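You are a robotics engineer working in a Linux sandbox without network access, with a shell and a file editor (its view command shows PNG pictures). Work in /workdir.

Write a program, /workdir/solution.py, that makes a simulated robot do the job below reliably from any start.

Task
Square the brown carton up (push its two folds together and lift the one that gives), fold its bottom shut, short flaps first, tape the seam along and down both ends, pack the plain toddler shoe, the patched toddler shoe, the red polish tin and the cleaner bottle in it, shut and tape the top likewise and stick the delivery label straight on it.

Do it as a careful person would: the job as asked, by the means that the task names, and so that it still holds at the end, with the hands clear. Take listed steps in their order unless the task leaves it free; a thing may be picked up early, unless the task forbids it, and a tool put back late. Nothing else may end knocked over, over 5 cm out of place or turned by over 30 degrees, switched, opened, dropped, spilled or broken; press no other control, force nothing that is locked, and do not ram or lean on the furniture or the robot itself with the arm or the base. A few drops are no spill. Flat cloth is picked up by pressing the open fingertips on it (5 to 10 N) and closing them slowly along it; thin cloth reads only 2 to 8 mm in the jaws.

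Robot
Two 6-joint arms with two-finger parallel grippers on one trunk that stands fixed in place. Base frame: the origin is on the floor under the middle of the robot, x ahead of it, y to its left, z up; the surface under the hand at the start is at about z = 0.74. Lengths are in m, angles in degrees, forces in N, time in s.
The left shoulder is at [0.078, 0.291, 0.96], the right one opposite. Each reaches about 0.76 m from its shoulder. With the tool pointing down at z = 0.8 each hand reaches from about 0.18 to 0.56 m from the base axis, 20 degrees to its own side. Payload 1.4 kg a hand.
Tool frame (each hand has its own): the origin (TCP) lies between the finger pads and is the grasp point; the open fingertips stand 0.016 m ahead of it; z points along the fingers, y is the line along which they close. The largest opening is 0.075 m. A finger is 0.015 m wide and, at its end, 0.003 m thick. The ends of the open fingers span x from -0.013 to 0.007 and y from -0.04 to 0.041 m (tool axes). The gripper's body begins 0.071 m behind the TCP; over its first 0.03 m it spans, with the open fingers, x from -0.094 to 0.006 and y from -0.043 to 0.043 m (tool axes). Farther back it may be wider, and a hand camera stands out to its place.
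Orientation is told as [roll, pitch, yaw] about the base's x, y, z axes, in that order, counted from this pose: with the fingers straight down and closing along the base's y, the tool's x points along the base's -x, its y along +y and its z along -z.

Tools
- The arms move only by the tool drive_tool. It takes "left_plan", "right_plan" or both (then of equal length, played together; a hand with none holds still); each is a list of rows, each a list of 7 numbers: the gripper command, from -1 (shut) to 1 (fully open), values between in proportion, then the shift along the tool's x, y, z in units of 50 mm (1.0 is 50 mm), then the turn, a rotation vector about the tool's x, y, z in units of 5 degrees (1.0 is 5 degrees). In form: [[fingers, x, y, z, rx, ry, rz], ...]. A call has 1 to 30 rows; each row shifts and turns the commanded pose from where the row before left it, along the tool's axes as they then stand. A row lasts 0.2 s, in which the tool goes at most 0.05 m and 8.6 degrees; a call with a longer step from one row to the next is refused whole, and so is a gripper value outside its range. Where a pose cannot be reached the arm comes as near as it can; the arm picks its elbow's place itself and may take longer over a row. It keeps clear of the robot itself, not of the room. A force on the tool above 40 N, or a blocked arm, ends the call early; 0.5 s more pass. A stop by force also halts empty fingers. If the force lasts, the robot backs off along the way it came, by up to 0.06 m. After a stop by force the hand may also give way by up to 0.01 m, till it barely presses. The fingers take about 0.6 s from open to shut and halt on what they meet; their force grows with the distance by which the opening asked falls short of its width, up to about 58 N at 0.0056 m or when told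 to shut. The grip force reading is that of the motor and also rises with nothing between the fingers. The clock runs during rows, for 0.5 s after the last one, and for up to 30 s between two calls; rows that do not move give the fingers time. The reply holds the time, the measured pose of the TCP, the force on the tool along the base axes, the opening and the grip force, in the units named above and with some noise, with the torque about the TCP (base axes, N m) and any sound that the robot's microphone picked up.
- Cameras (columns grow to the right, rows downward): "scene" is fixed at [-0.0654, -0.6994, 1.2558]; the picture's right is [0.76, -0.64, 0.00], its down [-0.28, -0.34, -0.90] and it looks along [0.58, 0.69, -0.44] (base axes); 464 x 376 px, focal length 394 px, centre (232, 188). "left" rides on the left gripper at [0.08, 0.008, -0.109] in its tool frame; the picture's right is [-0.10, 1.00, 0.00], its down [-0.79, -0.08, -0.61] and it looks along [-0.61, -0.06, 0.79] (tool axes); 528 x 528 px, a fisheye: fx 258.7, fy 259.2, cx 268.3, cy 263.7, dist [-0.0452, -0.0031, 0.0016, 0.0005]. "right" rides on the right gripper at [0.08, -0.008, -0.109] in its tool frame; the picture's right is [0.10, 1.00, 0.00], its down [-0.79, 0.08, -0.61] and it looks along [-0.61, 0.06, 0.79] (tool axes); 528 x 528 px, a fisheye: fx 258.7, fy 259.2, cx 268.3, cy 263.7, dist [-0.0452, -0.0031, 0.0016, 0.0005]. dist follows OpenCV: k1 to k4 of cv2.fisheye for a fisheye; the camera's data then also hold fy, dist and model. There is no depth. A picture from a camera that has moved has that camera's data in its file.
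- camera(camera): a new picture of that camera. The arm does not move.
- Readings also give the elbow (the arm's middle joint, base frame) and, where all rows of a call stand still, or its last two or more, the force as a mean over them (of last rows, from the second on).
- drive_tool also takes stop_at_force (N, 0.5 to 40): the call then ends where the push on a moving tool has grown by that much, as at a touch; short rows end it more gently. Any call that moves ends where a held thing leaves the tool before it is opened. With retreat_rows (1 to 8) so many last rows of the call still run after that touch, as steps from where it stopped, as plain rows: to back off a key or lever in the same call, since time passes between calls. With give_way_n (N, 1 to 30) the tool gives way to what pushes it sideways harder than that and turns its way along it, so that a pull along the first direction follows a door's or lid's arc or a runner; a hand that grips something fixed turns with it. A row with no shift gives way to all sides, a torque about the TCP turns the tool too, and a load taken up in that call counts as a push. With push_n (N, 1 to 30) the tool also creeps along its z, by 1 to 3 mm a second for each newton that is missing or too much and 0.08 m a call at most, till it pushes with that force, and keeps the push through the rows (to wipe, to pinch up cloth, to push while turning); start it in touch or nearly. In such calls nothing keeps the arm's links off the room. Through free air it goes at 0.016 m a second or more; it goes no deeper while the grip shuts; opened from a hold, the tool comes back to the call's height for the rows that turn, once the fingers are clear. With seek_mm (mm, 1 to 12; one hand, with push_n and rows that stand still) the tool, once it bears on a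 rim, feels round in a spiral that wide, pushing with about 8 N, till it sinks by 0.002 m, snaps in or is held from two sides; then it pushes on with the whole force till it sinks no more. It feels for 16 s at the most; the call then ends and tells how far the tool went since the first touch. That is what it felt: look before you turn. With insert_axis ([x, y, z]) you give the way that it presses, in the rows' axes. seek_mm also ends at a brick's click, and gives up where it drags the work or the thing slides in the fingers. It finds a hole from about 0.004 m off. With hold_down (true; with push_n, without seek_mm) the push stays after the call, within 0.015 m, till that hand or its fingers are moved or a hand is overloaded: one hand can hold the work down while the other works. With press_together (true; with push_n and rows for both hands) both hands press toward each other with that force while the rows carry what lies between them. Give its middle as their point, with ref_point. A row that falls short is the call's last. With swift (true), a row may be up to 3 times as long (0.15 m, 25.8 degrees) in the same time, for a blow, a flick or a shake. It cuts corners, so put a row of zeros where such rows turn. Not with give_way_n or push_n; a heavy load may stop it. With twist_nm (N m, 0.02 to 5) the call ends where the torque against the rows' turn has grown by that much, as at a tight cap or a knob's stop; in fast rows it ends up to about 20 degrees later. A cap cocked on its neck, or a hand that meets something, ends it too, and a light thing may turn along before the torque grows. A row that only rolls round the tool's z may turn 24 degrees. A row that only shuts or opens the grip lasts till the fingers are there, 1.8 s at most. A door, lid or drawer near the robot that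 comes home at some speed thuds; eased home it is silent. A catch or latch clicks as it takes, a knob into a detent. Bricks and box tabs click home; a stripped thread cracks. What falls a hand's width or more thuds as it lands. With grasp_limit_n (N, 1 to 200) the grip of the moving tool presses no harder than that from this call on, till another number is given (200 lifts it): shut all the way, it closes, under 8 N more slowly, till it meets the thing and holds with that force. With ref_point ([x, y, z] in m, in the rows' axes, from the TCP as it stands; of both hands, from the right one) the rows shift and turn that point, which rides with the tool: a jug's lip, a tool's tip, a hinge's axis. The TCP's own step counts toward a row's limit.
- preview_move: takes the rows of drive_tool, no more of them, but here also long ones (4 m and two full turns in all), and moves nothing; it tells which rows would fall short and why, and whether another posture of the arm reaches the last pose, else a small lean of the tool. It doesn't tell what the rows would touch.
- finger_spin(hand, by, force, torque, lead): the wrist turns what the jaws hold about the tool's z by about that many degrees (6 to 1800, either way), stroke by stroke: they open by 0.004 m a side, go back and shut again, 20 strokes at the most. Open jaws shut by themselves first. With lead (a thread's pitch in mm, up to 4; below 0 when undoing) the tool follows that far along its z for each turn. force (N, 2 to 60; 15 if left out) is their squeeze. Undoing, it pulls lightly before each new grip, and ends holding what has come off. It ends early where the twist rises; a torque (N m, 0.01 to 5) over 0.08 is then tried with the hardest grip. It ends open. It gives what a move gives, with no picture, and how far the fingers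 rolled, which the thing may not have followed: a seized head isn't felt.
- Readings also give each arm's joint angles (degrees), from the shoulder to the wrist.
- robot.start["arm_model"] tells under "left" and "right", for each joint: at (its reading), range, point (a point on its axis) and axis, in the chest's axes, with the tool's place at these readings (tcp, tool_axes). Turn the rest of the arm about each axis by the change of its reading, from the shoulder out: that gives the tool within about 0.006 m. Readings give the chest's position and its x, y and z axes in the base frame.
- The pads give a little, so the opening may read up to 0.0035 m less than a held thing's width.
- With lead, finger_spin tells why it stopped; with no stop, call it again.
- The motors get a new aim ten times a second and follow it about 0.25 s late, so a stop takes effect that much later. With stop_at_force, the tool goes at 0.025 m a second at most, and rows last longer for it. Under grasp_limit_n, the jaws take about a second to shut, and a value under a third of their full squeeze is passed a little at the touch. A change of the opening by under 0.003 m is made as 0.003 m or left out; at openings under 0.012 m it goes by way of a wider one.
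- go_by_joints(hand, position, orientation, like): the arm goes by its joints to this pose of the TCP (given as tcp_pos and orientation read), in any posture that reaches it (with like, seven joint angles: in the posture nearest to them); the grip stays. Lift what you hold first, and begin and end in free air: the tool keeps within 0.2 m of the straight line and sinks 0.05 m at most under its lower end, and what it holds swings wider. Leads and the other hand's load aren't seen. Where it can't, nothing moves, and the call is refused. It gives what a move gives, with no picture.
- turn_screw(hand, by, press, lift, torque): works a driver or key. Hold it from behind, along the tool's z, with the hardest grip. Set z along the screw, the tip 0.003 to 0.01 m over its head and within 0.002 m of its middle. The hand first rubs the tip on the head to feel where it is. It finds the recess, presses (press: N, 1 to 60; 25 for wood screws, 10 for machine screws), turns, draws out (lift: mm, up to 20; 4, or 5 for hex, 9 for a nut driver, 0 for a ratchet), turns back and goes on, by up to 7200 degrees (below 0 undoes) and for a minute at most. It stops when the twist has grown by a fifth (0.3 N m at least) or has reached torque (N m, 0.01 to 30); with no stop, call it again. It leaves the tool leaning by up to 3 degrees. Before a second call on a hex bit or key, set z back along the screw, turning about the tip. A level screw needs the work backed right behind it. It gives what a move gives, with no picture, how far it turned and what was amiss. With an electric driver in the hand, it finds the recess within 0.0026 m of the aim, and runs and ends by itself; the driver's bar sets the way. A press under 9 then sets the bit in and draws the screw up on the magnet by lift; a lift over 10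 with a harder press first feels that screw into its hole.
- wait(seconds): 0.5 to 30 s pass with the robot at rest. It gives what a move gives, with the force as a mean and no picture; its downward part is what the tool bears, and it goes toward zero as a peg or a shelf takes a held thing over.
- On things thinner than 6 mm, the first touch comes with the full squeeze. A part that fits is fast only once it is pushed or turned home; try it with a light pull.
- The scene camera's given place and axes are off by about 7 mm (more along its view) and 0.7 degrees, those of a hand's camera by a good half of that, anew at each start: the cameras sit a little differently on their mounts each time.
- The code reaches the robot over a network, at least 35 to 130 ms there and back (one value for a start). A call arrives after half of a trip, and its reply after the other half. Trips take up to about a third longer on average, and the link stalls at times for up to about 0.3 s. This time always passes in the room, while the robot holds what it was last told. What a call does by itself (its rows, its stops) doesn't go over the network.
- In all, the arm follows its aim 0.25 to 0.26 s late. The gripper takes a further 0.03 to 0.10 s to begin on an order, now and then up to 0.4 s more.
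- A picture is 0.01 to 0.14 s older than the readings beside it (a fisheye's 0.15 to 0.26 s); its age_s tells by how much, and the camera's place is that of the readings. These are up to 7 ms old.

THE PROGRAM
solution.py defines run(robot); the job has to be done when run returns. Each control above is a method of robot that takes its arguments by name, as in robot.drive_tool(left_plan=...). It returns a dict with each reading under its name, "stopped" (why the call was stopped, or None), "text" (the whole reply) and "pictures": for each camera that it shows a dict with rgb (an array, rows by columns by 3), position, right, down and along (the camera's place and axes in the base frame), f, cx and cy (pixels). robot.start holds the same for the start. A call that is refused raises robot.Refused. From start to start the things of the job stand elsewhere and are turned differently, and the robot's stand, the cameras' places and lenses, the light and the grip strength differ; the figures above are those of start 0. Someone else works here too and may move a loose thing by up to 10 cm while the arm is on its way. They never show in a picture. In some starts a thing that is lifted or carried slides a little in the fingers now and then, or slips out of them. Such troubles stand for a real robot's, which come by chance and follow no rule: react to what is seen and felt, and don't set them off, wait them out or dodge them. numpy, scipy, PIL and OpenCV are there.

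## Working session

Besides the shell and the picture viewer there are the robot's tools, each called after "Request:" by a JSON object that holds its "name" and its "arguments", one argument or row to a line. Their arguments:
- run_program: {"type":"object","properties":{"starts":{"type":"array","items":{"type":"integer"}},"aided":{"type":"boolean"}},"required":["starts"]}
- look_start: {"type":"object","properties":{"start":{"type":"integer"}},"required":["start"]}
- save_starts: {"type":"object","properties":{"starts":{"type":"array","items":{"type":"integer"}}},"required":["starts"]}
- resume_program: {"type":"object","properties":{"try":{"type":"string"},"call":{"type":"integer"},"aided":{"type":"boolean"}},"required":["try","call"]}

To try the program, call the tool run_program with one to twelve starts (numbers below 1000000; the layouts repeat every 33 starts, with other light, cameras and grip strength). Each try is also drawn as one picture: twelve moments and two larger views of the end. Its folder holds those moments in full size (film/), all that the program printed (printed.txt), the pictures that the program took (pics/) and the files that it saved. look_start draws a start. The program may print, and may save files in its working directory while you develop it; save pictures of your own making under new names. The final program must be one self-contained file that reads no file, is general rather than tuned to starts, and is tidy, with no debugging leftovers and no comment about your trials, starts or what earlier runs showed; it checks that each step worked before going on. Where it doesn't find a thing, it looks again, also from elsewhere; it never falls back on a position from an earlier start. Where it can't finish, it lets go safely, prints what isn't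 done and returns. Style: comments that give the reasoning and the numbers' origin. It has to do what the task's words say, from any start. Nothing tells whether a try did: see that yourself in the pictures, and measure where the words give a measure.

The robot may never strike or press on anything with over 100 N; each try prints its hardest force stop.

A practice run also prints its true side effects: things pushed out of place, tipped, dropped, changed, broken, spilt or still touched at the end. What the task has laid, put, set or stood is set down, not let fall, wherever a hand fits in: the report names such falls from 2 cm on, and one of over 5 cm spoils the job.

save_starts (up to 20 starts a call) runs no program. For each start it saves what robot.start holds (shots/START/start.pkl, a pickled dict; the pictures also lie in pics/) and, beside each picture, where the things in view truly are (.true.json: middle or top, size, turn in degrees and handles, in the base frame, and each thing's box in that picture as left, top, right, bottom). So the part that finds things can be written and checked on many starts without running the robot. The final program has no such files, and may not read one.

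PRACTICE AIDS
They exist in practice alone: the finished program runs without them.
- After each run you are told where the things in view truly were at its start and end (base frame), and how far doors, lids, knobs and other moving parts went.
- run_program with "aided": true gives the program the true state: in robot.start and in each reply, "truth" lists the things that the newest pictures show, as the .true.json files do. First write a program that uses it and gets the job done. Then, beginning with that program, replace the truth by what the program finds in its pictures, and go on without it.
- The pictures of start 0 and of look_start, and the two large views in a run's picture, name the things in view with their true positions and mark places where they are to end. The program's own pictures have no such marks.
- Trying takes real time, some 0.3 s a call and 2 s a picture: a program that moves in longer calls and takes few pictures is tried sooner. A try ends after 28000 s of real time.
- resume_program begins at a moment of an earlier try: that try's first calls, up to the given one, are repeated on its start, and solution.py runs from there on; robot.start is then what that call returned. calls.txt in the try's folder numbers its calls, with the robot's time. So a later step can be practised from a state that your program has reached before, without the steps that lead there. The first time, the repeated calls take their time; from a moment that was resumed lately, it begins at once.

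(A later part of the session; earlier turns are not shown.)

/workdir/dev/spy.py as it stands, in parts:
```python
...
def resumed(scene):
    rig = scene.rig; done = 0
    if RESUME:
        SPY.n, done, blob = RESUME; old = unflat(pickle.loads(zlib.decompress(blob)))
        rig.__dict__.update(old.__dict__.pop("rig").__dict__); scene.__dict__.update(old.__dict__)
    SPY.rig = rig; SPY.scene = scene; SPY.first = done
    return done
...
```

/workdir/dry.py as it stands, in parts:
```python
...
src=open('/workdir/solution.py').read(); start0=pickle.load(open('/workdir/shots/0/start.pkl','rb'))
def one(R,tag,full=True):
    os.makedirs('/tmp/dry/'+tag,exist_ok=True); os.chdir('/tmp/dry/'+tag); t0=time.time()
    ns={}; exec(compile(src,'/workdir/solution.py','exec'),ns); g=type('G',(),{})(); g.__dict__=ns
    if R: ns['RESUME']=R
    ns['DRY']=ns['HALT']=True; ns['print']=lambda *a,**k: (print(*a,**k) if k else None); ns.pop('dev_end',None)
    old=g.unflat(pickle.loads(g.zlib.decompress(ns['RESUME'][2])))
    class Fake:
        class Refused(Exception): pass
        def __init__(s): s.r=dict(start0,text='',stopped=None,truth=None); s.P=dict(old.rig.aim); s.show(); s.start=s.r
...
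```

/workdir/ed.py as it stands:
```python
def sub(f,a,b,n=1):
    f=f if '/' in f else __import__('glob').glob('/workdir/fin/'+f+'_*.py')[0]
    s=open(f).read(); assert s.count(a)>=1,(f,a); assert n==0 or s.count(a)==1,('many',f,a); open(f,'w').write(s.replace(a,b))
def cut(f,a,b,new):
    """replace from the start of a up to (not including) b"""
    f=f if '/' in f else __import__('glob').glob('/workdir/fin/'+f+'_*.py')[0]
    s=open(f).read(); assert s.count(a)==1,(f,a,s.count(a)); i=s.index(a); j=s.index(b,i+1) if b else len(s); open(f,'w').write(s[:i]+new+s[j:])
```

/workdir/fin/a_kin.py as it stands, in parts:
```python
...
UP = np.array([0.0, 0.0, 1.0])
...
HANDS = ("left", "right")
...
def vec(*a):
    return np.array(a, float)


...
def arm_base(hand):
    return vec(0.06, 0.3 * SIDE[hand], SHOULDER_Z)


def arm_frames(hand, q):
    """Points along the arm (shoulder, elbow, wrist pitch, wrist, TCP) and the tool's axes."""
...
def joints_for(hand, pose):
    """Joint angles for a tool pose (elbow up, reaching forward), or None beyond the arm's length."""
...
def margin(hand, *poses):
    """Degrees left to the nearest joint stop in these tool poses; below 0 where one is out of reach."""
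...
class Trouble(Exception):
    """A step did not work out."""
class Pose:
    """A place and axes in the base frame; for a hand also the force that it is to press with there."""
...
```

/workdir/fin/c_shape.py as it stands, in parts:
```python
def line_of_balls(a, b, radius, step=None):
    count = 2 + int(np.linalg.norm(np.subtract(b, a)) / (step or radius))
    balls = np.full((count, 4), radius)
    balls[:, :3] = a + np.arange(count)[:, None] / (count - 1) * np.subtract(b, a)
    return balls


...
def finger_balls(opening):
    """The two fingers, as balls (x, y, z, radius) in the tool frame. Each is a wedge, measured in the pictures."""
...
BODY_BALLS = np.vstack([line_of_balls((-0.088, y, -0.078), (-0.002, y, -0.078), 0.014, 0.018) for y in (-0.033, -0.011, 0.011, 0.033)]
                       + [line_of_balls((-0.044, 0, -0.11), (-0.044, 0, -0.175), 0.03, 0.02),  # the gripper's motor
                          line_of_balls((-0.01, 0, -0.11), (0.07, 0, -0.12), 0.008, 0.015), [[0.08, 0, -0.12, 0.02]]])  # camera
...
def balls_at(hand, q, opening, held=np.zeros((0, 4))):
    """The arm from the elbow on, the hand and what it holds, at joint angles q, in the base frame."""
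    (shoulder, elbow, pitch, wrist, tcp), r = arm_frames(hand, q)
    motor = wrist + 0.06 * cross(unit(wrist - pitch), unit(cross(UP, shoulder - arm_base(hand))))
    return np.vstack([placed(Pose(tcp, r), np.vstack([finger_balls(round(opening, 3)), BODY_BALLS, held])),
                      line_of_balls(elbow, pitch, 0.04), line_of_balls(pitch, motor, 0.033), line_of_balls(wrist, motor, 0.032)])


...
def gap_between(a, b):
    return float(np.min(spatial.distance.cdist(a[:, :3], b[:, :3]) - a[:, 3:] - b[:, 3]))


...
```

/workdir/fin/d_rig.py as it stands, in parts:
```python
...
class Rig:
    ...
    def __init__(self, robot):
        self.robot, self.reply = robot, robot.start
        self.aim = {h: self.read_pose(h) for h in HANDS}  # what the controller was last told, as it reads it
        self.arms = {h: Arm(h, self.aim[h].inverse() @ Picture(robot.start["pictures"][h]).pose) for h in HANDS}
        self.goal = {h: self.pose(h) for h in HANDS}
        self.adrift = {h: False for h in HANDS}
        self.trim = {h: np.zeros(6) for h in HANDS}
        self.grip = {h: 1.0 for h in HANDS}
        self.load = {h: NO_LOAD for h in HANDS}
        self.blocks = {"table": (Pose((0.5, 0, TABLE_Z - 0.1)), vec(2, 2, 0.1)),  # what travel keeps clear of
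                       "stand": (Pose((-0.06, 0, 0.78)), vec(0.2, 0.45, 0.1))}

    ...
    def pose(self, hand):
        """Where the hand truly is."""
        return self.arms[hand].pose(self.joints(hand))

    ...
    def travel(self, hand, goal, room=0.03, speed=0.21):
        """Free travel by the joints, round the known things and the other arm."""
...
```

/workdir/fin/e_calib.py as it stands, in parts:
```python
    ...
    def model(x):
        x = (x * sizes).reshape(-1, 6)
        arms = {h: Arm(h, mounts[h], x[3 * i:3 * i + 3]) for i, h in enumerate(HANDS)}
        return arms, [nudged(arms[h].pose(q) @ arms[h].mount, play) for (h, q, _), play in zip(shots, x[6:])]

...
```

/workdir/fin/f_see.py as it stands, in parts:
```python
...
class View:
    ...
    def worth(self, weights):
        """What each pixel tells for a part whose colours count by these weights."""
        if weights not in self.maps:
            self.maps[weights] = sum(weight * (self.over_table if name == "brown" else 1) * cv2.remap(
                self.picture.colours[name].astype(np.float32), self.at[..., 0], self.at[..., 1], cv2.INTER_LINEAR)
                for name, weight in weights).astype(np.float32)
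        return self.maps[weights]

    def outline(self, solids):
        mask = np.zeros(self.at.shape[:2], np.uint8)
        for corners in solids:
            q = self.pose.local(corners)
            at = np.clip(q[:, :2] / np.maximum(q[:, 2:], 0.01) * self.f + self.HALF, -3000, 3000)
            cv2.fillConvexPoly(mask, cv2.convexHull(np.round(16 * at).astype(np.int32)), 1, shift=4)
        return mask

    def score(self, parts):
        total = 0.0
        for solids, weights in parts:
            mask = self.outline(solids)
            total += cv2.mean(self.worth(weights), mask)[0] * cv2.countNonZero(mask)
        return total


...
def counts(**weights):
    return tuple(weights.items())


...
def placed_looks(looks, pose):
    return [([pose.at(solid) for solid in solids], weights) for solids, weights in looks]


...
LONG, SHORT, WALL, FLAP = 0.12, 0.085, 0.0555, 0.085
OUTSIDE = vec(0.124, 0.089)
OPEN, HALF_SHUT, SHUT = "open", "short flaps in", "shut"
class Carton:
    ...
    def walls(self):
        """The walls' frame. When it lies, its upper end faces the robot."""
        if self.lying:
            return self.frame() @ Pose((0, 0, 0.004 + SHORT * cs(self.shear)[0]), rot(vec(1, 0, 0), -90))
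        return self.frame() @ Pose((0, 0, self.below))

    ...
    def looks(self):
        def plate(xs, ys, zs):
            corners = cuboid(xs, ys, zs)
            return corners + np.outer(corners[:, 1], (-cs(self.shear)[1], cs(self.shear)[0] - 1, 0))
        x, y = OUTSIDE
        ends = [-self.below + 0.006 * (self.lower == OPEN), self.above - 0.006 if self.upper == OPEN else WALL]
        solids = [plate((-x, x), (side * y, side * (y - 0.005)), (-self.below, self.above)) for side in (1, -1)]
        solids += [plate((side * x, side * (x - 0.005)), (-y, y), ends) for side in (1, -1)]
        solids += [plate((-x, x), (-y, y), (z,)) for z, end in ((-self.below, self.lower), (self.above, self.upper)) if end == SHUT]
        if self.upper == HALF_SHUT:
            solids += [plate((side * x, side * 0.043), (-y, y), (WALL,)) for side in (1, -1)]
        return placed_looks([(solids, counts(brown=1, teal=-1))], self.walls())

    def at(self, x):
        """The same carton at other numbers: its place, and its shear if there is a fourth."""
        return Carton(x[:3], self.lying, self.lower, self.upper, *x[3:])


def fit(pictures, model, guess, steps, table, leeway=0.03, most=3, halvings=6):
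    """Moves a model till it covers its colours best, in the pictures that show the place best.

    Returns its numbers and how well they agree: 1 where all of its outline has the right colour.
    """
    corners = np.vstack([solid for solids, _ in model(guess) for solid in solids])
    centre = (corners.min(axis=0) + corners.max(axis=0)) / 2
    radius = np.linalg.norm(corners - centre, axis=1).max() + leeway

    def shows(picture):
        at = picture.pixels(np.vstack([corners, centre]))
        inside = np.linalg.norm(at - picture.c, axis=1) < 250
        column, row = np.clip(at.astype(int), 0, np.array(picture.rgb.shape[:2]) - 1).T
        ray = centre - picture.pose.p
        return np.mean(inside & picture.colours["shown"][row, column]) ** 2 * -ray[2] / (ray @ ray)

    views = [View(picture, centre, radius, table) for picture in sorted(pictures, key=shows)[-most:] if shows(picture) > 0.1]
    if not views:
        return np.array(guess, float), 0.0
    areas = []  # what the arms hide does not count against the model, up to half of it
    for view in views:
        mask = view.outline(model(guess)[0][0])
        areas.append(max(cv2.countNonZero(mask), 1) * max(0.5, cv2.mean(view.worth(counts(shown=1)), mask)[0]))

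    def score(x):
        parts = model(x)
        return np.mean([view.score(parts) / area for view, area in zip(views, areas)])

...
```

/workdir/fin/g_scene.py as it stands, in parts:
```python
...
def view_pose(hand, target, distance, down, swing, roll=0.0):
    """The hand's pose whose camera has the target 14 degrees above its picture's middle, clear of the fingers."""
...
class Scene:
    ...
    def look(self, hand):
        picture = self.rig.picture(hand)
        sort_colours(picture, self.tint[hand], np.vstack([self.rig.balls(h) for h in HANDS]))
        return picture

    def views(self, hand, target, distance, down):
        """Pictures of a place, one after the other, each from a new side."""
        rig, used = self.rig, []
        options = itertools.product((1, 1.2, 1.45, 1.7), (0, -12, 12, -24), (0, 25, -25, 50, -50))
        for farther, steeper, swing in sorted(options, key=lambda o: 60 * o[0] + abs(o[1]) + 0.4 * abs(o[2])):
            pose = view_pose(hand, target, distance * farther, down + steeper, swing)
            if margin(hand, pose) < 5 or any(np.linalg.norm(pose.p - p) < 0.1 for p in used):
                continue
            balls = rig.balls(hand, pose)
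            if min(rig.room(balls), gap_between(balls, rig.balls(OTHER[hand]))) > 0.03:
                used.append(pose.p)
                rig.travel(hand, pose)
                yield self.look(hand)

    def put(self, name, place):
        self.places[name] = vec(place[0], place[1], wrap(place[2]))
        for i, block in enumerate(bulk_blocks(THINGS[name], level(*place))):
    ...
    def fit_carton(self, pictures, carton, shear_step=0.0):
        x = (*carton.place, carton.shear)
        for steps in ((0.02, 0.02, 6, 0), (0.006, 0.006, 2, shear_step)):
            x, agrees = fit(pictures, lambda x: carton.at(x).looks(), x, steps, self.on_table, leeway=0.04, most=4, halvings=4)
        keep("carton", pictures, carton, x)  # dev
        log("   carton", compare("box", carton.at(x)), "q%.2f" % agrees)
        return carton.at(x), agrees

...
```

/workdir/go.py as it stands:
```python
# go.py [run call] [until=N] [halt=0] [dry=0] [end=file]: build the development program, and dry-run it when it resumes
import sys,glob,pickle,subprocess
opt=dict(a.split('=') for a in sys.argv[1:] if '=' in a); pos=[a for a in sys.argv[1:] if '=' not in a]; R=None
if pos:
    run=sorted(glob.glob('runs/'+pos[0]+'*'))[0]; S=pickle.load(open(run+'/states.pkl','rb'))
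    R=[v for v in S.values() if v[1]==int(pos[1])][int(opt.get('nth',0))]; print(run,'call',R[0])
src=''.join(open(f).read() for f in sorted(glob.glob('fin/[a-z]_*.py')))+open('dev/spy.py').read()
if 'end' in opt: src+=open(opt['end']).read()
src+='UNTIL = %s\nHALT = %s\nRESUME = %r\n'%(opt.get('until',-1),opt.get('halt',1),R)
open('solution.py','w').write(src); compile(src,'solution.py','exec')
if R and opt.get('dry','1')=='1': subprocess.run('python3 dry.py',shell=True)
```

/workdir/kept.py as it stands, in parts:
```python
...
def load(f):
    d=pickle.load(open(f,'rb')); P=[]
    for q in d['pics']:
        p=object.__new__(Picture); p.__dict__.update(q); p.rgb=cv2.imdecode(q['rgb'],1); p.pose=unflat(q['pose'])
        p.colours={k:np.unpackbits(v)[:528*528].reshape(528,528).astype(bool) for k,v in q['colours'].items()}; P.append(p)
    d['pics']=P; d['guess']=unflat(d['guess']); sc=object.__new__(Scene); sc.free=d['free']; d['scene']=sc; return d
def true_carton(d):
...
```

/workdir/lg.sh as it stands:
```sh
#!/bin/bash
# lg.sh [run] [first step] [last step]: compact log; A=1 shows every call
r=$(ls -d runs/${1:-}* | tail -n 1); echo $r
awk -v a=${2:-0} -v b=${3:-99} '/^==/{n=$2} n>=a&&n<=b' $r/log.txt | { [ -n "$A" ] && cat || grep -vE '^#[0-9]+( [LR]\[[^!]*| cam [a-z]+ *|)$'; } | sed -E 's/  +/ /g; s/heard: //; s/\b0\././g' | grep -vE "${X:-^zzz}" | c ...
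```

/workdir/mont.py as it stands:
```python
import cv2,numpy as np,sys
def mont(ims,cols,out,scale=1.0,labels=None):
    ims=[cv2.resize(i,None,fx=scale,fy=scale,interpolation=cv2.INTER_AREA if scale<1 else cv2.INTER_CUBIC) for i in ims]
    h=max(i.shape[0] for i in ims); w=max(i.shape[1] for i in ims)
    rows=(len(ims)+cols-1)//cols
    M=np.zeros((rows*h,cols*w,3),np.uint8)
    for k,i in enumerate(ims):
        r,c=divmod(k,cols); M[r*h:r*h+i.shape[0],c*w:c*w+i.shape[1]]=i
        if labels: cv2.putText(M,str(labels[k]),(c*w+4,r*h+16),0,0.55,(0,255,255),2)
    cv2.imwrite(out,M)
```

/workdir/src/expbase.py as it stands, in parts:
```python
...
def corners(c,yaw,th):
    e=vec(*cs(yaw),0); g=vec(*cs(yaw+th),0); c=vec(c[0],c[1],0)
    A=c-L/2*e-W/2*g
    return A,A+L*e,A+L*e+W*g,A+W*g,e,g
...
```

```bash
cd /workdir; tail -n 8 runs/083_start7/log.txt | cut -c1-420; tail -n 6 runs/083_start7/calls.txt | cut -c1-300; cat > /tmp/q.py <<'E'
import sys; sys.path.insert(0,'/workdir')
from kept import *
for f in ('runs/083_start7/fit_142_carton.pkl','runs/083_start7/fit_171_carton.pkl'):
    d=load(f)
    for p in d['pics']: print(p.pose.p.round(3))
tgt=vec(.415,-.175,.74+.141-.03)
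for far in (1,1.2):
  for st in (0,-12,12):
    for sw in (0,25,-25,50,-50):
        P=view_pose('right',tgt,.36*far,45+st,sw); q=joints_for('right',P)
        if margin('right',P)<5: continue
        pts,r=arm_frames('right',q); b=balls_at('right',q,.04); own=line_of_balls(arm_base('right')-.07*UP,pts[0],.05); up=line_of_balls(pts[0],pts[1],.04)
        nb=len(finger_balls(.04))+len(BODY_BALLS); fore=len(line_of_balls(pts[1],pts[2],.04)); hb=np.vstack([b[:nb],b[nb+fore:]])
        print(far,st,sw,P.p.round(3),q.round(0),'wrist',pts[3].round(3),'gap base %.3f upper %.3f'%(gap_between(hb,own),gap_between(hb,up)))
E
python3 /tmp/q.py
```

```text
#181 R[340,-224,1049] F[3,1,2] o40 e[1,-2,-1]
#182 R[306,-273,1035] F[0,0,1] o40 e[1,-1,0]
#184 cam right lebf=94 lew=88 ribf=89
#185 R[232,-249,983] F[-1,-1,-3] o40 e[10,-10,23] !right hand out of reach, approached as far as the arm can: row 4 (row 4: the arm would meet the robot's body; short by 0.006 m and 2.0 degrees)
TROUBLE a move was stopped: a row fell short | _play < move < travel < views < carton_pictures < locate_carton < shift
#186 cam scene lew=88 ribf=89
#187 cam left 
#188 cam right 
183 338.3 s wait
184 338.4 s camera
185 340.1 s drive_tool
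186 340.1 s camera
187 340.2 s camera
188 340.3 s camera
[ 0.147 -0.271  1.104]
[ 0.149 -0.421  0.982]
[ 0.169 -0.261  1.108]
[ 0.171 -0.411  0.982]
1 0 0 [ 0.28  -0.214  1.033] [ 22. -17. 107.  69.  91.   2.] wrist [ 0.261 -0.221  1.204] gap base 0.114 upper 0.079
1 0 25 [ 0.309 -0.267  1.033] [  5. -11. 102.  72.  76. -38.] wrist [ 0.295 -0.281  1.204] gap base 0.149 upper 0.120
1 0 -25 [ 0.276 -0.153  1.033] [ 37.  -9. 100.  73. 104.  41.] wrist [ 0.257 -0.151  1.204] gap base 0.159 upper 0.129
1 0 50 [ 0.358 -0.304  1.033] [ -4.   4.  88.  82.  69. -73.] wrist [ 0.351 -0.322  1.204] gap base 0.208 upper 0.174
1 -12 0 [ 0.247 -0.226  1.   ] [ 23. -37. 128.  56.  92.   3.] wrist [ 0.195 -0.244  1.163] gap base 0.038 upper 0.038
1 -12 25 [ 0.284 -0.292  1.   ] [ -9. -25. 121.  62.  64. -49.] wrist [ 0.245 -0.33   1.163] gap base 0.097 upper 0.103
1 -12 -25 [ 0.241 -0.15   1.   ] [ 51. -21. 119.  62. 117.  51.] wrist [ 0.187 -0.145  1.163] gap base 0.110 upper 0.115
1 -12 50 [ 0.346 -0.336  1.   ] [-18.   1.  99.  78.  57. -87.] wrist [ 0.327 -0.387  1.163] gap base 0.183 upper 0.172
1 -12 -50 [ 0.268 -0.079  1.   ] [ 57.   5.  96.  78. 123.  87.] wrist [ 0.221 -0.051  1.163] gap base 0.198 upper 0.179
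1.2 -12 0 [ 0.19  -0.246  1.039] [ 25. -47. 121.  73.  93.   4.] wrist [ 0.138 -0.264  1.202] gap base 0.066 upper 0.033
1.2 -12 25 [ 0.241 -0.334  1.039] [-27. -26. 112.  82.  59. -68.] wrist [ 0.202 -0.372  1.202] gap base 0.112 upper 0.112
1.2 -12 -25 [ 0.181 -0.144  1.039] [ 67. -23. 110.  82. 122.  70.] wrist [ 0.127 -0.139  1.202] gap base 0.122 upper 0.120
```

```bash
cd /workdir; cat ed.py; python3 - <<'E'
from ed import *
sub('d','''                       "stand": (Pose((-0.06, 0, 0.78)), vec(0.2, 0.45, 0.1))}''','''                       "stand": (Pose((-0.06, 0, 0.78)), vec(0.2, 0.45, 0.1)),
                       **{h + " shoulder": (Pose(arm_base(h)), vec(0.06, 0.06, 0.07)) for h in HANDS}}''')
sub('g','''                used.append(pose.p)
                rig.travel(hand, pose)
                yield self.look(hand)''','''                used.append(pose.p)
                try:
                    rig.travel(hand, pose)
                except Trouble:
                    continue
                yield self.look(hand)''')
cut('f','''        x, y = OUTSIDE
        ends''','''    def at(self, x):''','''        x, y = OUTSIDE
        ends = [-self.below + 0.006 * (self.lower == OPEN), self.above - 0.006 if self.upper == OPEN else WALL]
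        solids = [plate((0.001 - LONG, LONG - 0.001), (side * y, side * SHORT), (-self.below, self.above)) for side in (1, -1)]
        solids += [plate((side * x, side * LONG), (0.002 - SHORT, SHORT - 0.002), ends) for side in (1, -1)]
        solids += [plate((-LONG, LONG), (-y, y), (z,)) for z, end in ((-self.below, self.lower), (self.above, self.upper)) if end == SHUT]
        if self.upper == HALF_SHUT:
            solids += [plate((side * x, side * 0.043), (-SHORT, SHORT), (WALL,)) for side in (1, -1)]
        return placed_looks([(solids, counts(brown=1, teal=-1, white=-1))], self.walls())

''')
E
cat > t_k3.py <<'E'
from kept import *
import time
for f in sys.argv[1:]:
    d=load(f); t=true_carton(d); g=d['guess']; t0=time.time(); SPY=type('S',(),{'now':d['truth']})()
    import kept; kept.SPY=SPY
    c,q=d['scene'].fit_carton(d['pics'],g,3.0*(g.lower==OPEN))
    print(f[5:], 'old',np.round((d['x']-t)*[1000,1000,1,1],1),'new',np.round((vec(*c.place,c.shear)-t)*[1000,1000,1,1],1),'q%.2f'%q,'%.1fs'%(time.time()-t0))
E
python3 t_k3.py runs/083_start7/fit_*carton.pkl
```

```text
def sub(f,a,b,n=1):
    f=f if '/' in f else __import__('glob').glob('/workdir/fin/'+f+'_*.py')[0]
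    s=open(f).read(); assert s.count(a)>=1,(f,a); assert n==0 or s.count(a)==1,('many',f,a); open(f,'w').write(s.replace(a,b))
def cut(f,a,b,new):
    """replace from the start of a up to (not including) b"""
    f=f if '/' in f else __import__('glob').glob('/workdir/fin/'+f+'_*.py')[0]
    s=open(f).read(); assert s.count(a)==1,(f,a,s.count(a)); i=s.index(a); j=s.index(b,i+1) if b else len(s); open(f,'w').write(s[:i]+new+s[j:])
083_start7/fit_126_carton.pkl old [3.6 6.1 0.1 6.2] new [ 2.9  4.6 -0.2  6.2] q0.86 0.1s
083_start7/fit_142_carton.pkl old [ 7.8  9.  -0.8 -1.6] new [ 5.3  7.5 -0.2 -2. ] q0.66 0.0s
083_start7/fit_171_carton.pkl old [ 5.5  7.  -0.8 -2.3] new [ 3.3  7.  -0.8 -2.3] q0.66 0.0s
```

```bash
cd /workdir; python3 - <<'E'
from ed import *
sub('f','''        return placed_looks([(solids, counts(brown=1, teal=-1, white=-1))], self.walls())
''','''        # Card that shows round the outline counts against it.
        round_it = plate((-x - 0.03, x + 0.03), (-y - 0.03, y + 0.03), (-self.below - 0.03, self.above + 0.03))
        return placed_looks([(solids, counts(brown=2, teal=-1, white=-1)), ([round_it], counts(brown=-1))], self.walls())
''')
cut('f','''    corners = np.vstack([solid for solids, _ in model(guess) for solid in solids])''','''    def shows(picture):''','''    corners = np.vstack(model(guess)[0][0])
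    centre = (corners.min(axis=0) + corners.max(axis=0)) / 2
    radius = max(np.linalg.norm(solid - centre, axis=1).max() for solids, _ in model(guess) for solid in solids) + leeway

''')
cut('f','''    areas = []  # what''','''    def score(x):
        parts''','''    areas = []  # what can't be told does not count against the model, up to half of it
    for view in views:
        solids, weights = model(guess)[0]
        mask, told = view.outline(solids), view.worth(counts(shown=1)) * (view.over_table if "brown" in dict(weights) else 1)
        areas.append(max(cv2.countNonZero(mask), 1) * max(0.5, cv2.mean(told, mask)[0]))

''')
E
python3 t_k3.py runs/083_start7/fit_*carton.pkl; cat t_find.py | head -40
```

```text
083_start7/fit_126_carton.pkl old [3.6 6.1 0.1 6.2] new [ 3.6  5.1 -0.2  6.2] q0.98 0.1s
083_start7/fit_142_carton.pkl old [ 7.8  9.  -0.8 -1.6] new [ 6.   8.2 -0.2 -2. ] q0.92 0.0s
083_start7/fit_171_carton.pkl old [ 5.5  7.  -0.8 -2.3] new [ 4.8  7.7 -0.5 -2.3] q0.91 0.1s
exec(open('off.py').read())
NM={'plain shoe':['plain toddler shoe','patched toddler shoe'],'patched shoe':['plain toddler shoe','patched toddler shoe'],'tin':['red polish tin'],'bottle':['cleaner bottle'],'label':['delivery label'],'gun':['gun'],'carton':['flat']}
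def compare(name,x):
    if x is None: return None
    d=min((x-R[n] for n in NM[name]),key=lambda d:np.linalg.norm(d[:2])); return '%d %d %.0f'%(*np.round(d[:2]*1000),wrap(d[2])*(name not in('tin','bottle')))
def log(*a): print(*[str(x).strip() for x in a if 'search' not in str(x)],end=' | ')
ims=[]
for s in (7,13,15,19,21,31):
    shots,off,m,T=prepared(s); R=truths(T); t=time.time(); P=[p for _,_,p in shots]
    sc=Scene(type('R',(),{'blocks':{}})()); sc.views=lambda *a: iter(()); sc.rig.park=lambda *a: None
    try: sc.map_table(P)
    except Trouble as e: print(e)
    print(round(time.time()-t,1))
    g=table_grid(CELL); w=[np.clip(.8-np.linalg.norm(g-p.pose.p,axis=-1),0,1)**4*(p.sample(p.hidden,g)==0)*(p.sample(p.rgb,g).max(-1)>10) for p in P]
    im=(sum(p.sample(p.rgb,g)*k[...,None] for p,k in zip(P,w))/(sum(w)[...,None]+1e-9)).astype(np.uint8)[...,::-1].copy()
    im[~sc.free]//=2; im=cv2.resize(im,None,fx=1.6,fy=1.6)
    for n,(b,h) in sc.rig.blocks.items():
        c=b.at(cuboid(*[(-x,x) for x in h]))[:,:2]; cv2.polylines(im,[cv2.convexHull(((c-g[0,0,:2])/CELL*1.6)[:,::-1].astype(np.int32))],True,(0,255,255) if 'clutter' in n else (255,0,255),1)
    ims.append(im[::-1,::-1].copy())
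mont(ims,2,'v/m1.png')
```

```bash
cd /workdir; python3 - <<'E'
from ed import *
sub('dev/spy.py','''        rig.__dict__.update(old.__dict__.pop("rig").__dict__); scene.__dict__.update(old.__dict__)''','''        fresh = dict(rig.blocks); rig.__dict__.update(old.__dict__.pop("rig").__dict__); scene.__dict__.update(old.__dict__); rig.blocks.update(fresh)''')
sub('./dry.py','''def one(R,tag,full=True):''','''for m in ("the fingertips have slipped off a fold","the folds do not give"): src=src.replace('raise Trouble("%s")'%m,'pass')
def one(R,tag,full=True):''')
E
python3 go.py 083 7 until=12
```

```text
resume dry to step 12 4s over  near {9: 5} 
runs/083_start7 call 171
```

Request:
{"name": "resume_program", "arguments": {
  "try": "083_start7",
  "call": 171,
  "aided": true
}}

```text
start 7: the program ran to its end; ended at 560 s after 120 calls; force stops 0; side effects: none; picture: runs/084_start7/film.png
truly, at the start (base frame, m): brown carton middle [0.341, -0.132, 0.742], turned -103.0 degrees; plain toddler shoe middle [0.297, 0.27, 0.761], turned -32.0 degrees; brown carton inside top [0.292, -0.122, 0.828], turned -103.0 degrees; patched toddler shoe middle [0.231, 0.091, 0.761], turned 64.0 degrees; red polish tin middle [0.563, 0.111, 0.752], turned 117.0 degrees; cleaner bottle middle [0.456, 0.102, 0.784], turned -172.0 degrees; delivery label middle [0.43, 0.252, 0.815], turned -107.0 degrees; brown carton left bottom flap middle [0.256, -0.077, 0.749], turned to 0.0 degrees (shut 90.0, open 0.0); brown carton front bottom flap middle [0.244, -0.111, 0.742], turned to 0.0 degrees (shut 90.0, open 0.0); brown carton left wall middle [0.348, -0.098, 0.749], turned to 2.0 degrees (shut 90.0, open 0.0); label feeder middle [0.455, 0.245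, 0.777], turned -107.0 degrees; brown carton left top flap middle [0.441, -0.119, 0.749], turned to 0.0 degrees (shut 90.0, open 0.0); brown carton front top flap middle [0.437, -0.154, 0.742], turned to 0.0 degrees (shut 90.0, open 0.0); brown carton back bottom flap middle [0.207, -0.276, 0.752], turned to 0.0 degrees (shut 90.0, open 0.0); brown carton back wall middle [0.304, -0.298, 0.752], turned to 178.0 degrees (shut 90.0, open 0.0); brown carton right bottom flap middle [0.203, -0.312, 0.745], turned to -0.0 degrees (shut 90.0, open 0.0)
truly, at the end (base frame, m): brown carton middle [0.471, -0.284, 0.797], turned -84.0 degrees; plain toddler shoe middle [0.297, 0.27, 0.761], turned -32.0 degrees; patched toddler shoe middle [0.231, 0.091, 0.761], turned 64.0 degrees; red polish tin middle [0.563, 0.111, 0.752], turned 117.0 degrees; cleaner bottle middle [0.456, 0.102, 0.784], turned -172.0 degrees; delivery label middle [0.43, 0.252, 0.815], turned -107.0 degrees; brown carton back top flap middle [0.298, -0.297, 0.896], turned to 1.0 degrees (shut 90.0, open 0.0); brown carton left top flap middle [0.37, -0.17, 0.892], turned to 0.0 degrees (shut 90.0, open 0.0); brown carton back wall middle [0.297, -0.297, 0.797], turned to 87.9 degrees (shut 90.0, open 0.0); brown carton left wall middle [0.37, -0.17, 0.797], turned to 92.1 degrees (shut 90.0, open 0.0); brown carton front top flap middle [0.471, -0.284, 0.896], turned to -0.5 degrees (shut 90.0, open 0.0); brown carton right top flap middle [0.398, -0.412, 0.892], turned to -0.0 degrees (shut 90.0, open 0.0); brown carton left bottom flap middle [0.374, -0.213, 0.746], turned to 90.2 degrees (shut 90.0, open 0.0); brown carton right wall middle [0.398, -0.412, 0.797], turned to 92.1 degrees (shut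 90.0, open 0.0); label feeder middle [0.455, 0.245, 0.777], turned -107.0 degrees
truly, parts that move: brown carton left bottom flap turns from 90 (shut) to 0 (open) degrees: 0 at the start, 0 to 154.3 on the way, 90.2 at the end; brown carton front bottom flap turns from 90 (shut) to 0 (open) degrees: 0 at the start, -2.4 to 90.3 on the way, 90.2 at the end; brown carton left wall turns from 90 (shut) to 0 (open) degrees: 2 at the start, 2 to 135 on the way, 92.1 at the end; brown carton left top flap turns from 90 (shut) to 0 (open) degrees: 0 at the start, 0 to 0 on the way, 0 at the end; brown carton front top flap turns from 90 (shut) to 0 (open) degrees: 0 at the start, -10.8 to 2.2 on the way, -0.5 at the end; brown carton back bottom flap turns from 90 (shut) to 0 (open) degrees: 0 at the start, -10.6 to 90.3 on the way, 90.2 at the end; brown carton back wall turns from 90 (shut) to 0 (open) degrees: 178 at the start, 45 to 178 on the way, 87.9 at the end; brown carton right bottom flap turns from 90 (shut) to 0 (open) degrees: -0 at the start, -0 to 145.6 on the way, 90 at the end
```

```bash
cd /workdir; W=150 ./lg.sh 084 7 12
```

```text
runs/084_start7
== 7 bring it between the hands call 171 t318 cpu0
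 best reach the near flap 0 1.25
#184 cam right lebf=94 lew=88 ribf=89
 carton .415 -.177 120 off 4 7 -0 q0.94
== 8 fold the long bottom flaps call 187 t341 cpu1
 long margins {'left': [19, 25, 33], 'right': [45, 47, 43]}
 angles [23. 24.]
 angles [56. 58.]
 angles [90. 87.]
#205 cam right babf=90 frbf=90 lebf=94 lew=92 ribf=90
 carton .421 -.186 122 off 6 2 1 q0.96
== 9 tape the bottom call 208 t374 cpu1
 search gun .281 -.670 10 off 14 3 0 q0.78
 search gun .281 -.671 10 off 14 2 0 q0.79
#223 R[530,-356,1100] F[3,-3,-7] o22 e[10,-14,-6] !rip, rip
 roll [-.136, -.02, 102.0, 8.0, -2.0] [-102. 7. -16.]
 roll [-.136, -.015, 102.0, 5.0, -2.0] [-104. 6. -11.]
 roll [-.136, -.01, 102.0, 5.0, -2.0] [-99. 7. -2.]
 roll [-.136, -.005, 102.0, 5.0, -2.0] [-96. 8. 3.]
 roll [-.136, .0, 102.0, 5.0, -2.0] [-93. 9. 6.]
#228 R[476,-275,1136] F[2,-1,4] o22 e[3,-1,10] !snap, rip
 roll [-.066, .004, 92.0, 2.0, 10.0] [-51. 7. 2.]
#232 R[399,-153,1136] F[2,-1,6] o22 e[7,-1,27] !rip, rip, rip
#233 R[322,-32,1125] F[0,-4,4] o22 e[3,-4,13] !rip, rip, rip, rip, rip
#234 R[302,2,1120] F[1,-4,4] o22 e[3,-4,9] !rip
 roll [.126, .002, 50.0, 2.0, 10.0] [136. -2. .]
 roll [.136, .0, 45.0, 1.0, 7.0] [142. -2. 1.]
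#236 R[291,20,1113] F[1,-8,1] o22 e[5,-9,5] !the left forearm leant on something, up to 4 N
 roll [.141, .0, 45.0, 1.0, 7.0] [143. -. .]
#237 R[290,21,1114] F[1,-8,-1] o22 e[6,-12,5] !the left forearm leant on something, up to 6 N
 roll [.146, .0, 45.0, 1.0, 7.0] [145. 3. 1.]
#238 R[288,22,1114] F[2,-10,1] o22 e[7,-16,5] !the left forearm leant on something, up to 8 N
 roll [.151, .0, 45.0, 1.0, 7.0] [147. 6. .]
#239 R[287,22,1114] F[3,-11,1] o22 e[8,-19,5] !the left forearm leant on something, up to 9 N
 roll [.156, .0, 45.0, 1.0, 7.0] [148. 9. 1.]
#240 R[286,23,1114] F[3,-14,-1] o22 e[10,-23,5] !the left forearm leant on something, up to 11 N
 roll [.161, .0, 45.0, 1.0, 7.0] [150. 11. 1.]
#241 R[282,29,1109] F[2,-10,-4] o22 e[9,-21,-1] !the left forearm leant on something, up to 15 N
 roll [.166, .0, 45.0, 1.0, 7.0] [171. 12. -13.]
#242 R[264,65,1014] F[-3,2,-2] o22 e[-3,11,-4] !the left forearm leant on something, up to 20 N !rip
 roll [.169, -.068, 35.0, -8.0, 2.0] [148. 11. -60.]
#243 R[290,22,1056] F[-1,7,-4] o22 e[-5,13,-3] !rip, snap
 roll [.169, -.068, 54.0, -6.0] [151. 4. -61.]
 roll [.206, -.063, 50.0] [208. -1. -62.]
== 10 tip the carton over call 253 t487 cpu3
 carton .408 -.168 120 off 7 4 -1 q0.99
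 best reach the carton's ends .25 2.51
 best reach the carton's ends 1.0 4.2
#272 cam right frbf=90 lebf=92 lew=92 ribf=90
#275 cam right babf=90 frbf=90 lebf=92 ribf=90
 carton .439 -.152 88 off 2 3 0 q0.96
== 11 stand it upright call 275 t529 cpu3
 best stand the carton up -8 1.68
#288 cam right babf=90 lew=92 ribf=90
#291 cam right babf=90 lebf=90 lew=92
 carton .391 -.287 97 off 7 4 1 q0.96
== 12 pack the plain shoe call 291 t560 cpu5
```

View /workdir/runs/084_start7/film.png

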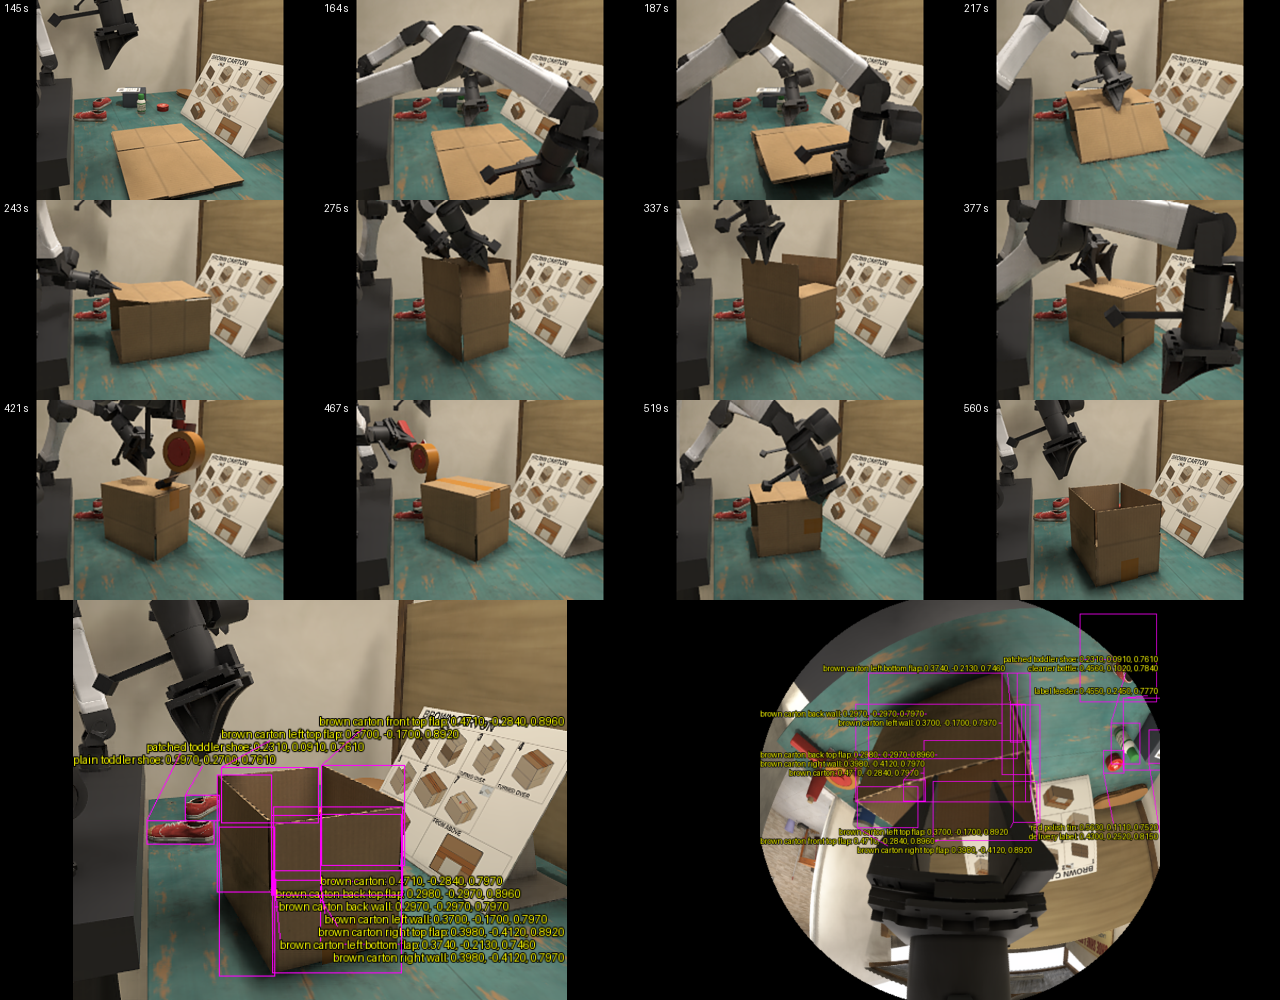

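```bash
cd /workdir; A=1 W=170 ./lg.sh 084 8 9 | sed -n '8,62p' | sed -E 's/!the left forearm leant on something, up to/!LEAN/'; grep -n "def tape_seam" -A62 src/stages.py | cut -c1-200
```

```text
#192 L[501,-115,1016] F[5,-3,2] o0 e[-3,1,-3] R[308,-244,1005] F[2,-2,2] o70 e[1,0,0]
#193 L[465,-136,1014] F[9,1,4] o0 e[22,6,9] R[341,-220,995] F[-7,-5,1] o70 e[-16,-4,-11]
 angles [23. 24.]
#194 L[440,-150,992] F[6,-1,5] o0 e[17,-2,16] R[365,-206,975] F[-6,-1,7] o69 e[-4,0,1]
 angles [56. 58.]
#195 L[420,-144,957] F[1,-2,6] o0 e[7,-11,18] R[398,-226,948] F[0,0,9] o70 e[19,4,15]
 angles [90. 87.]
#196 R[412,-252,948] F[-2,1,5] o0 e[18,2,15]
#197 L[428,-143,964] F[5,-4,6] o0 e[4,-7,10]
#198 L[420,-148,962] F[5,-5,4] o20 e[4,-6,9]
#199 L[412,-152,963] F[0,0,4] o41 e[5,-6,9]
#200 L[406,-157,965] F[2,-2,4] o62 e[7,-5,11]
#201 L[397,-148,956] F[1,-2,12] o62 e[18,-24,30]
#202 R[415,-262,971] F[-1,1,-2] o0 e[0,-2,-2]
#203 R[233,-241,1044] F[2,-1,2] o0 e[3,-3,1]
#205 cam right babf=90 frbf=90 lebf=94 lew=92 ribf=90
#206 R[352,-311,993] F[-3,1,-2] o0 e[0,-2,0]
#208 cam right 
 carton .421 -.186 122 off 6 2 1 q0.96
== 9 tape the bottom call 208 t374 cpu1
#209 R[384,-612,871] F[-2,2,1] o0 e[2,-1,2]
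#211 cam right 
 search gun .281 -.670 10 off 14 3 0 q0.78
#212 R[382,-613,869] F[3,-2,0] o60 e[0,-1,0]
#213 R[308,-664,831] F[0,1,2] o60 e[0,-2,0]
#214 R[307,-661,828] F[2,-5,-1] o60 e[-1,-1,-2]
#216 cam right 
 search gun .281 -.671 10 off 14 2 0 q0.79
#217 R[307,-661,772] F[-3,4,2] o60 e[0,0,1]
#218 R[308,-662,772] F[-1,2,2] o22 e[1,-1,1]
#219 R[308,-661,812] F[0,-2,-6] o22 e[-5,0,-6]
#220 R[583,-475,1030] F[7,-5,-4] o22 e[-3,-1,-14]
#221 R[557,-399,1062] F[5,-4,-5] o22 e[0,-1,-14]
#222 R[556,-397,1067] F[4,-2,-4] o22 e[0,-1,-13]
#223 R[530,-356,1100] F[3,-3,-7] o22 e[10,-14,-6] !rip, rip
 roll [-.136, -.02, 102.0, 8.0, -2.0] [-102. 7. -16.]
#224 R[530,-356,1106] F[0,0,-6] o22 e[4,-5,-11]
 roll [-.136, -.015, 102.0, 5.0, -2.0] [-104. 6. -11.]
#225 R[529,-354,1113] F[5,-2,-4] o22 e[2,-3,-9]
 roll [-.136, -.01, 102.0, 5.0, -2.0] [-99. 7. -2.]
#226 R[528,-354,1117] F[-1,1,-6] o22 e[1,-3,-10]
 roll [-.136, -.005, 102.0, 5.0, -2.0] [-96. 8. 3.]
#227 R[528,-352,1120] F[0,0,-7] o22 e[1,-1,-12]
 roll [-.136, .0, 102.0, 5.0, -2.0] [-93. 9. 6.]
#228 R[476,-275,1136] F[2,-1,4] o22 e[3,-1,10] !snap, rip
 roll [-.066, .004, 92.0, 2.0, 10.0] [-51. 7. 2.]
#229 L[404,-159,985] F[0,1,-2] o62 e[0,1,0]
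#230 L[405,-158,986] F[3,-4,1] o0 e[0,2,0]
#231 L[448,-92,952] F[4,-3,10] o0 e[3,-12,21]
#232 R[399,-153,1136] F[2,-1,6] o22 e[7,-1,27] !rip, rip, rip
#233 R[322,-32,1125] F[0,-4,4] o22 e[3,-4,13] !rip, rip, rip, rip, rip
#234 R[302,2,1120] F[1,-4,4] o22 e[3,-4,9] !rip
 roll [.126, .002, 50.0, 2.0, 10.0] [136. -2. .]
#235 R[293,19,1114] F[0,-5,3] o22 e[4,-5,5]
 roll [.136, .0, 45.0, 1.0, 7.0] [142. -2. 1.]
146:def tape_seam(spy, rig, box, top):
147-    s, f, r, wall = box.r[:, 0], box.r[:, 1], 0.0125, 0.124
148-    g = gun_grip(1, 0.035, w=0.0)
149-
150-    def at(along, up, beta, push=(0, 0)):
151-        return (gun_pose(box.p, s, along, TABLE_Z + top + up, beta) @ g).pressing(push[0] * s - push[1] * UP)
152-
153-    def go(*steps, speed=0.025):
154-        rig.move(speed=speed, spin=15, rest=1, right=[at(*step) for step in steps])
155-        x = box.local((rig.pose("right") @ g.inverse()).at(ROLLER)) - top * UP
156-        log("   ", np.round(steps[-1][:3], 3), "roller", np.round(1000 * x))
157-        return x[0], x[2]
158-    rig.travel("right", at(-wall - r - 0.035, -0.06, 102), speed=0.15); rig.settle("right", times=1); spy.camera(camera="right")
159-    go((-wall - r, -0.06, 102), (-wall - r, -0.06, 102, (7, 0)))
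160-    near, up = go((-wall - r, -0.02, 102, (7, -2)))
161-    for rise in np.arange(-0.015, 0.035, 0.005):
162-        along, up = go((-wall - r, rise, 102, (5, -2)))
163-        if along > near + 0.007: break
164-    along, lid = go((near + 0.018, up + 0.002, 98, (2, 1)), (near + 0.028, up - 0.002, 95, (2, 5)), (near + 0.036, up - 0.002, 92, (2, 7)))
165-    r2 = box.r @ tool_axes(vec(-1.25, 0.78, -1), rot_z(8) @ vec(1, 0, 0))
166-    side = lambda dz, push=0: tipped(box.at((0.055, -0.063, top + dz)), r2, EDGE_END).pressing(-push * UP)
167-    log("side margin", margin("left", [side(0), side(0.025)]))
168-    rig.move(speed=0.06, left=[hold_pose(box, top, 0, 6), hold_pose(box, top, 0.025)]); rig.fingers(left=0)
169-    rig.move(speed=0.06, left=[side(0.025), side(0.0), side(0, 14)])
170-    far = near + 2 * (wall + r)
171-    along, lid = go((-0.05, lid, 78, (2, 7)), (0.03, lid, 62, (2, 7)), (far - 0.045, lid, 50, (2, 7))); gaps(rig)
172-    for out in np.arange(-0.035, 0.02, 0.005):
173-        along, up = go((far + out, lid, 45, (1, 6)))
174-        if up < lid - 0.004: break
175-    far = along - 0.002
176-    go((far + 0.002, lid - 0.012, 38, (0, 3)), (far, lid - 0.018, 36, (-3, 2)), (far, lid - 0.02, 35, (-8, 2)))
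177-    go((far, lid - 0.04, 35, (-8, 2))); go((far, lid - 0.07, 35, (-8, 2))); gaps(rig)
178-    for be in (42, 48, 54): go((far, lid - 0.07, be, (-6, 0)))
179-    go((far, lid - 0.07, 50), (far + 0.037, lid - 0.065, 50)); gaps(rig)
180-    rig.move(speed=0.06, left=[side(0.0), side(0.03)])
181-    rig.travel("left", parked("left"))
182-
183-
184-def true_box(spy):
185-    if "Fake" in type(spy.robot).__name__: return level(*spy.expect)
186-    spy.camera(camera="scene")
187-    c, yaw, th = standing(spy)
188-    hd = wrap(yaw + 180)
189-    if "back wall" in spy.now and "brown carton" in spy.now: c = (vec(*spy.now["back wall"]["centre"]) + vec(*spy.now["brown carton"]["centre"])) / 2
190-    log("box", np.round(c[:2], 3), hd, th)
191-    return level(c, hd)
192-
193-
194-def tip_over(spy, rig, box, lying, squeeze=8):
195-    """lying: level frame under the edge that it rolls on"""
196-    def pad(h, b, gap):
197-        n = -SIDE[h] * b.r[:, 0]
198-        lean, ahead = (0.85, 0.25) if h == "left" else (0.75, 1.0)
199-        r = rot_z(-0.35 * (heading(b.r[:, 0]) - 90)) @ tool_axes(n * lean - UP - b.r[:, 1] * ahead, b.r[:, 1])
200-        corner = max((vec(x, -0.0375 * np.sign(r[:, 1] @ n), 0.016) for x in (-0.008, 0.001)), key=lambda c: r @ c @ n)
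201-        return tipped(b.p - n * (0.124 + gap), r, corner)
202-    far, high = 0.089 + 0.066, 0.199 - 0.022
203-
204-    def at(a, lift):
205-        place = lying @ Pose((0, far * cs(max(a, 50))[0] - high * cs(max(a, 50))[1], 0))
206-        return (box @ Pose((0, 0.066, 0))).toward(place, min(a / 45, 1)).shifted((high * cs(a)[0] + far * cs(a)[1] + lift) * UP)
207-    way = [at(a, np.interp(a, [0, 20, 45, 55, 90], [0, 0.004, 0.008, 0, 0])) for a in (0, 10, 20, 30, 40, 45, 50, 55, 62, 70, 80, 90)]
208-    log("grip", [[round(margin(h, [pad(h, b, 0)])) for b in way] for h in HANDS])
```

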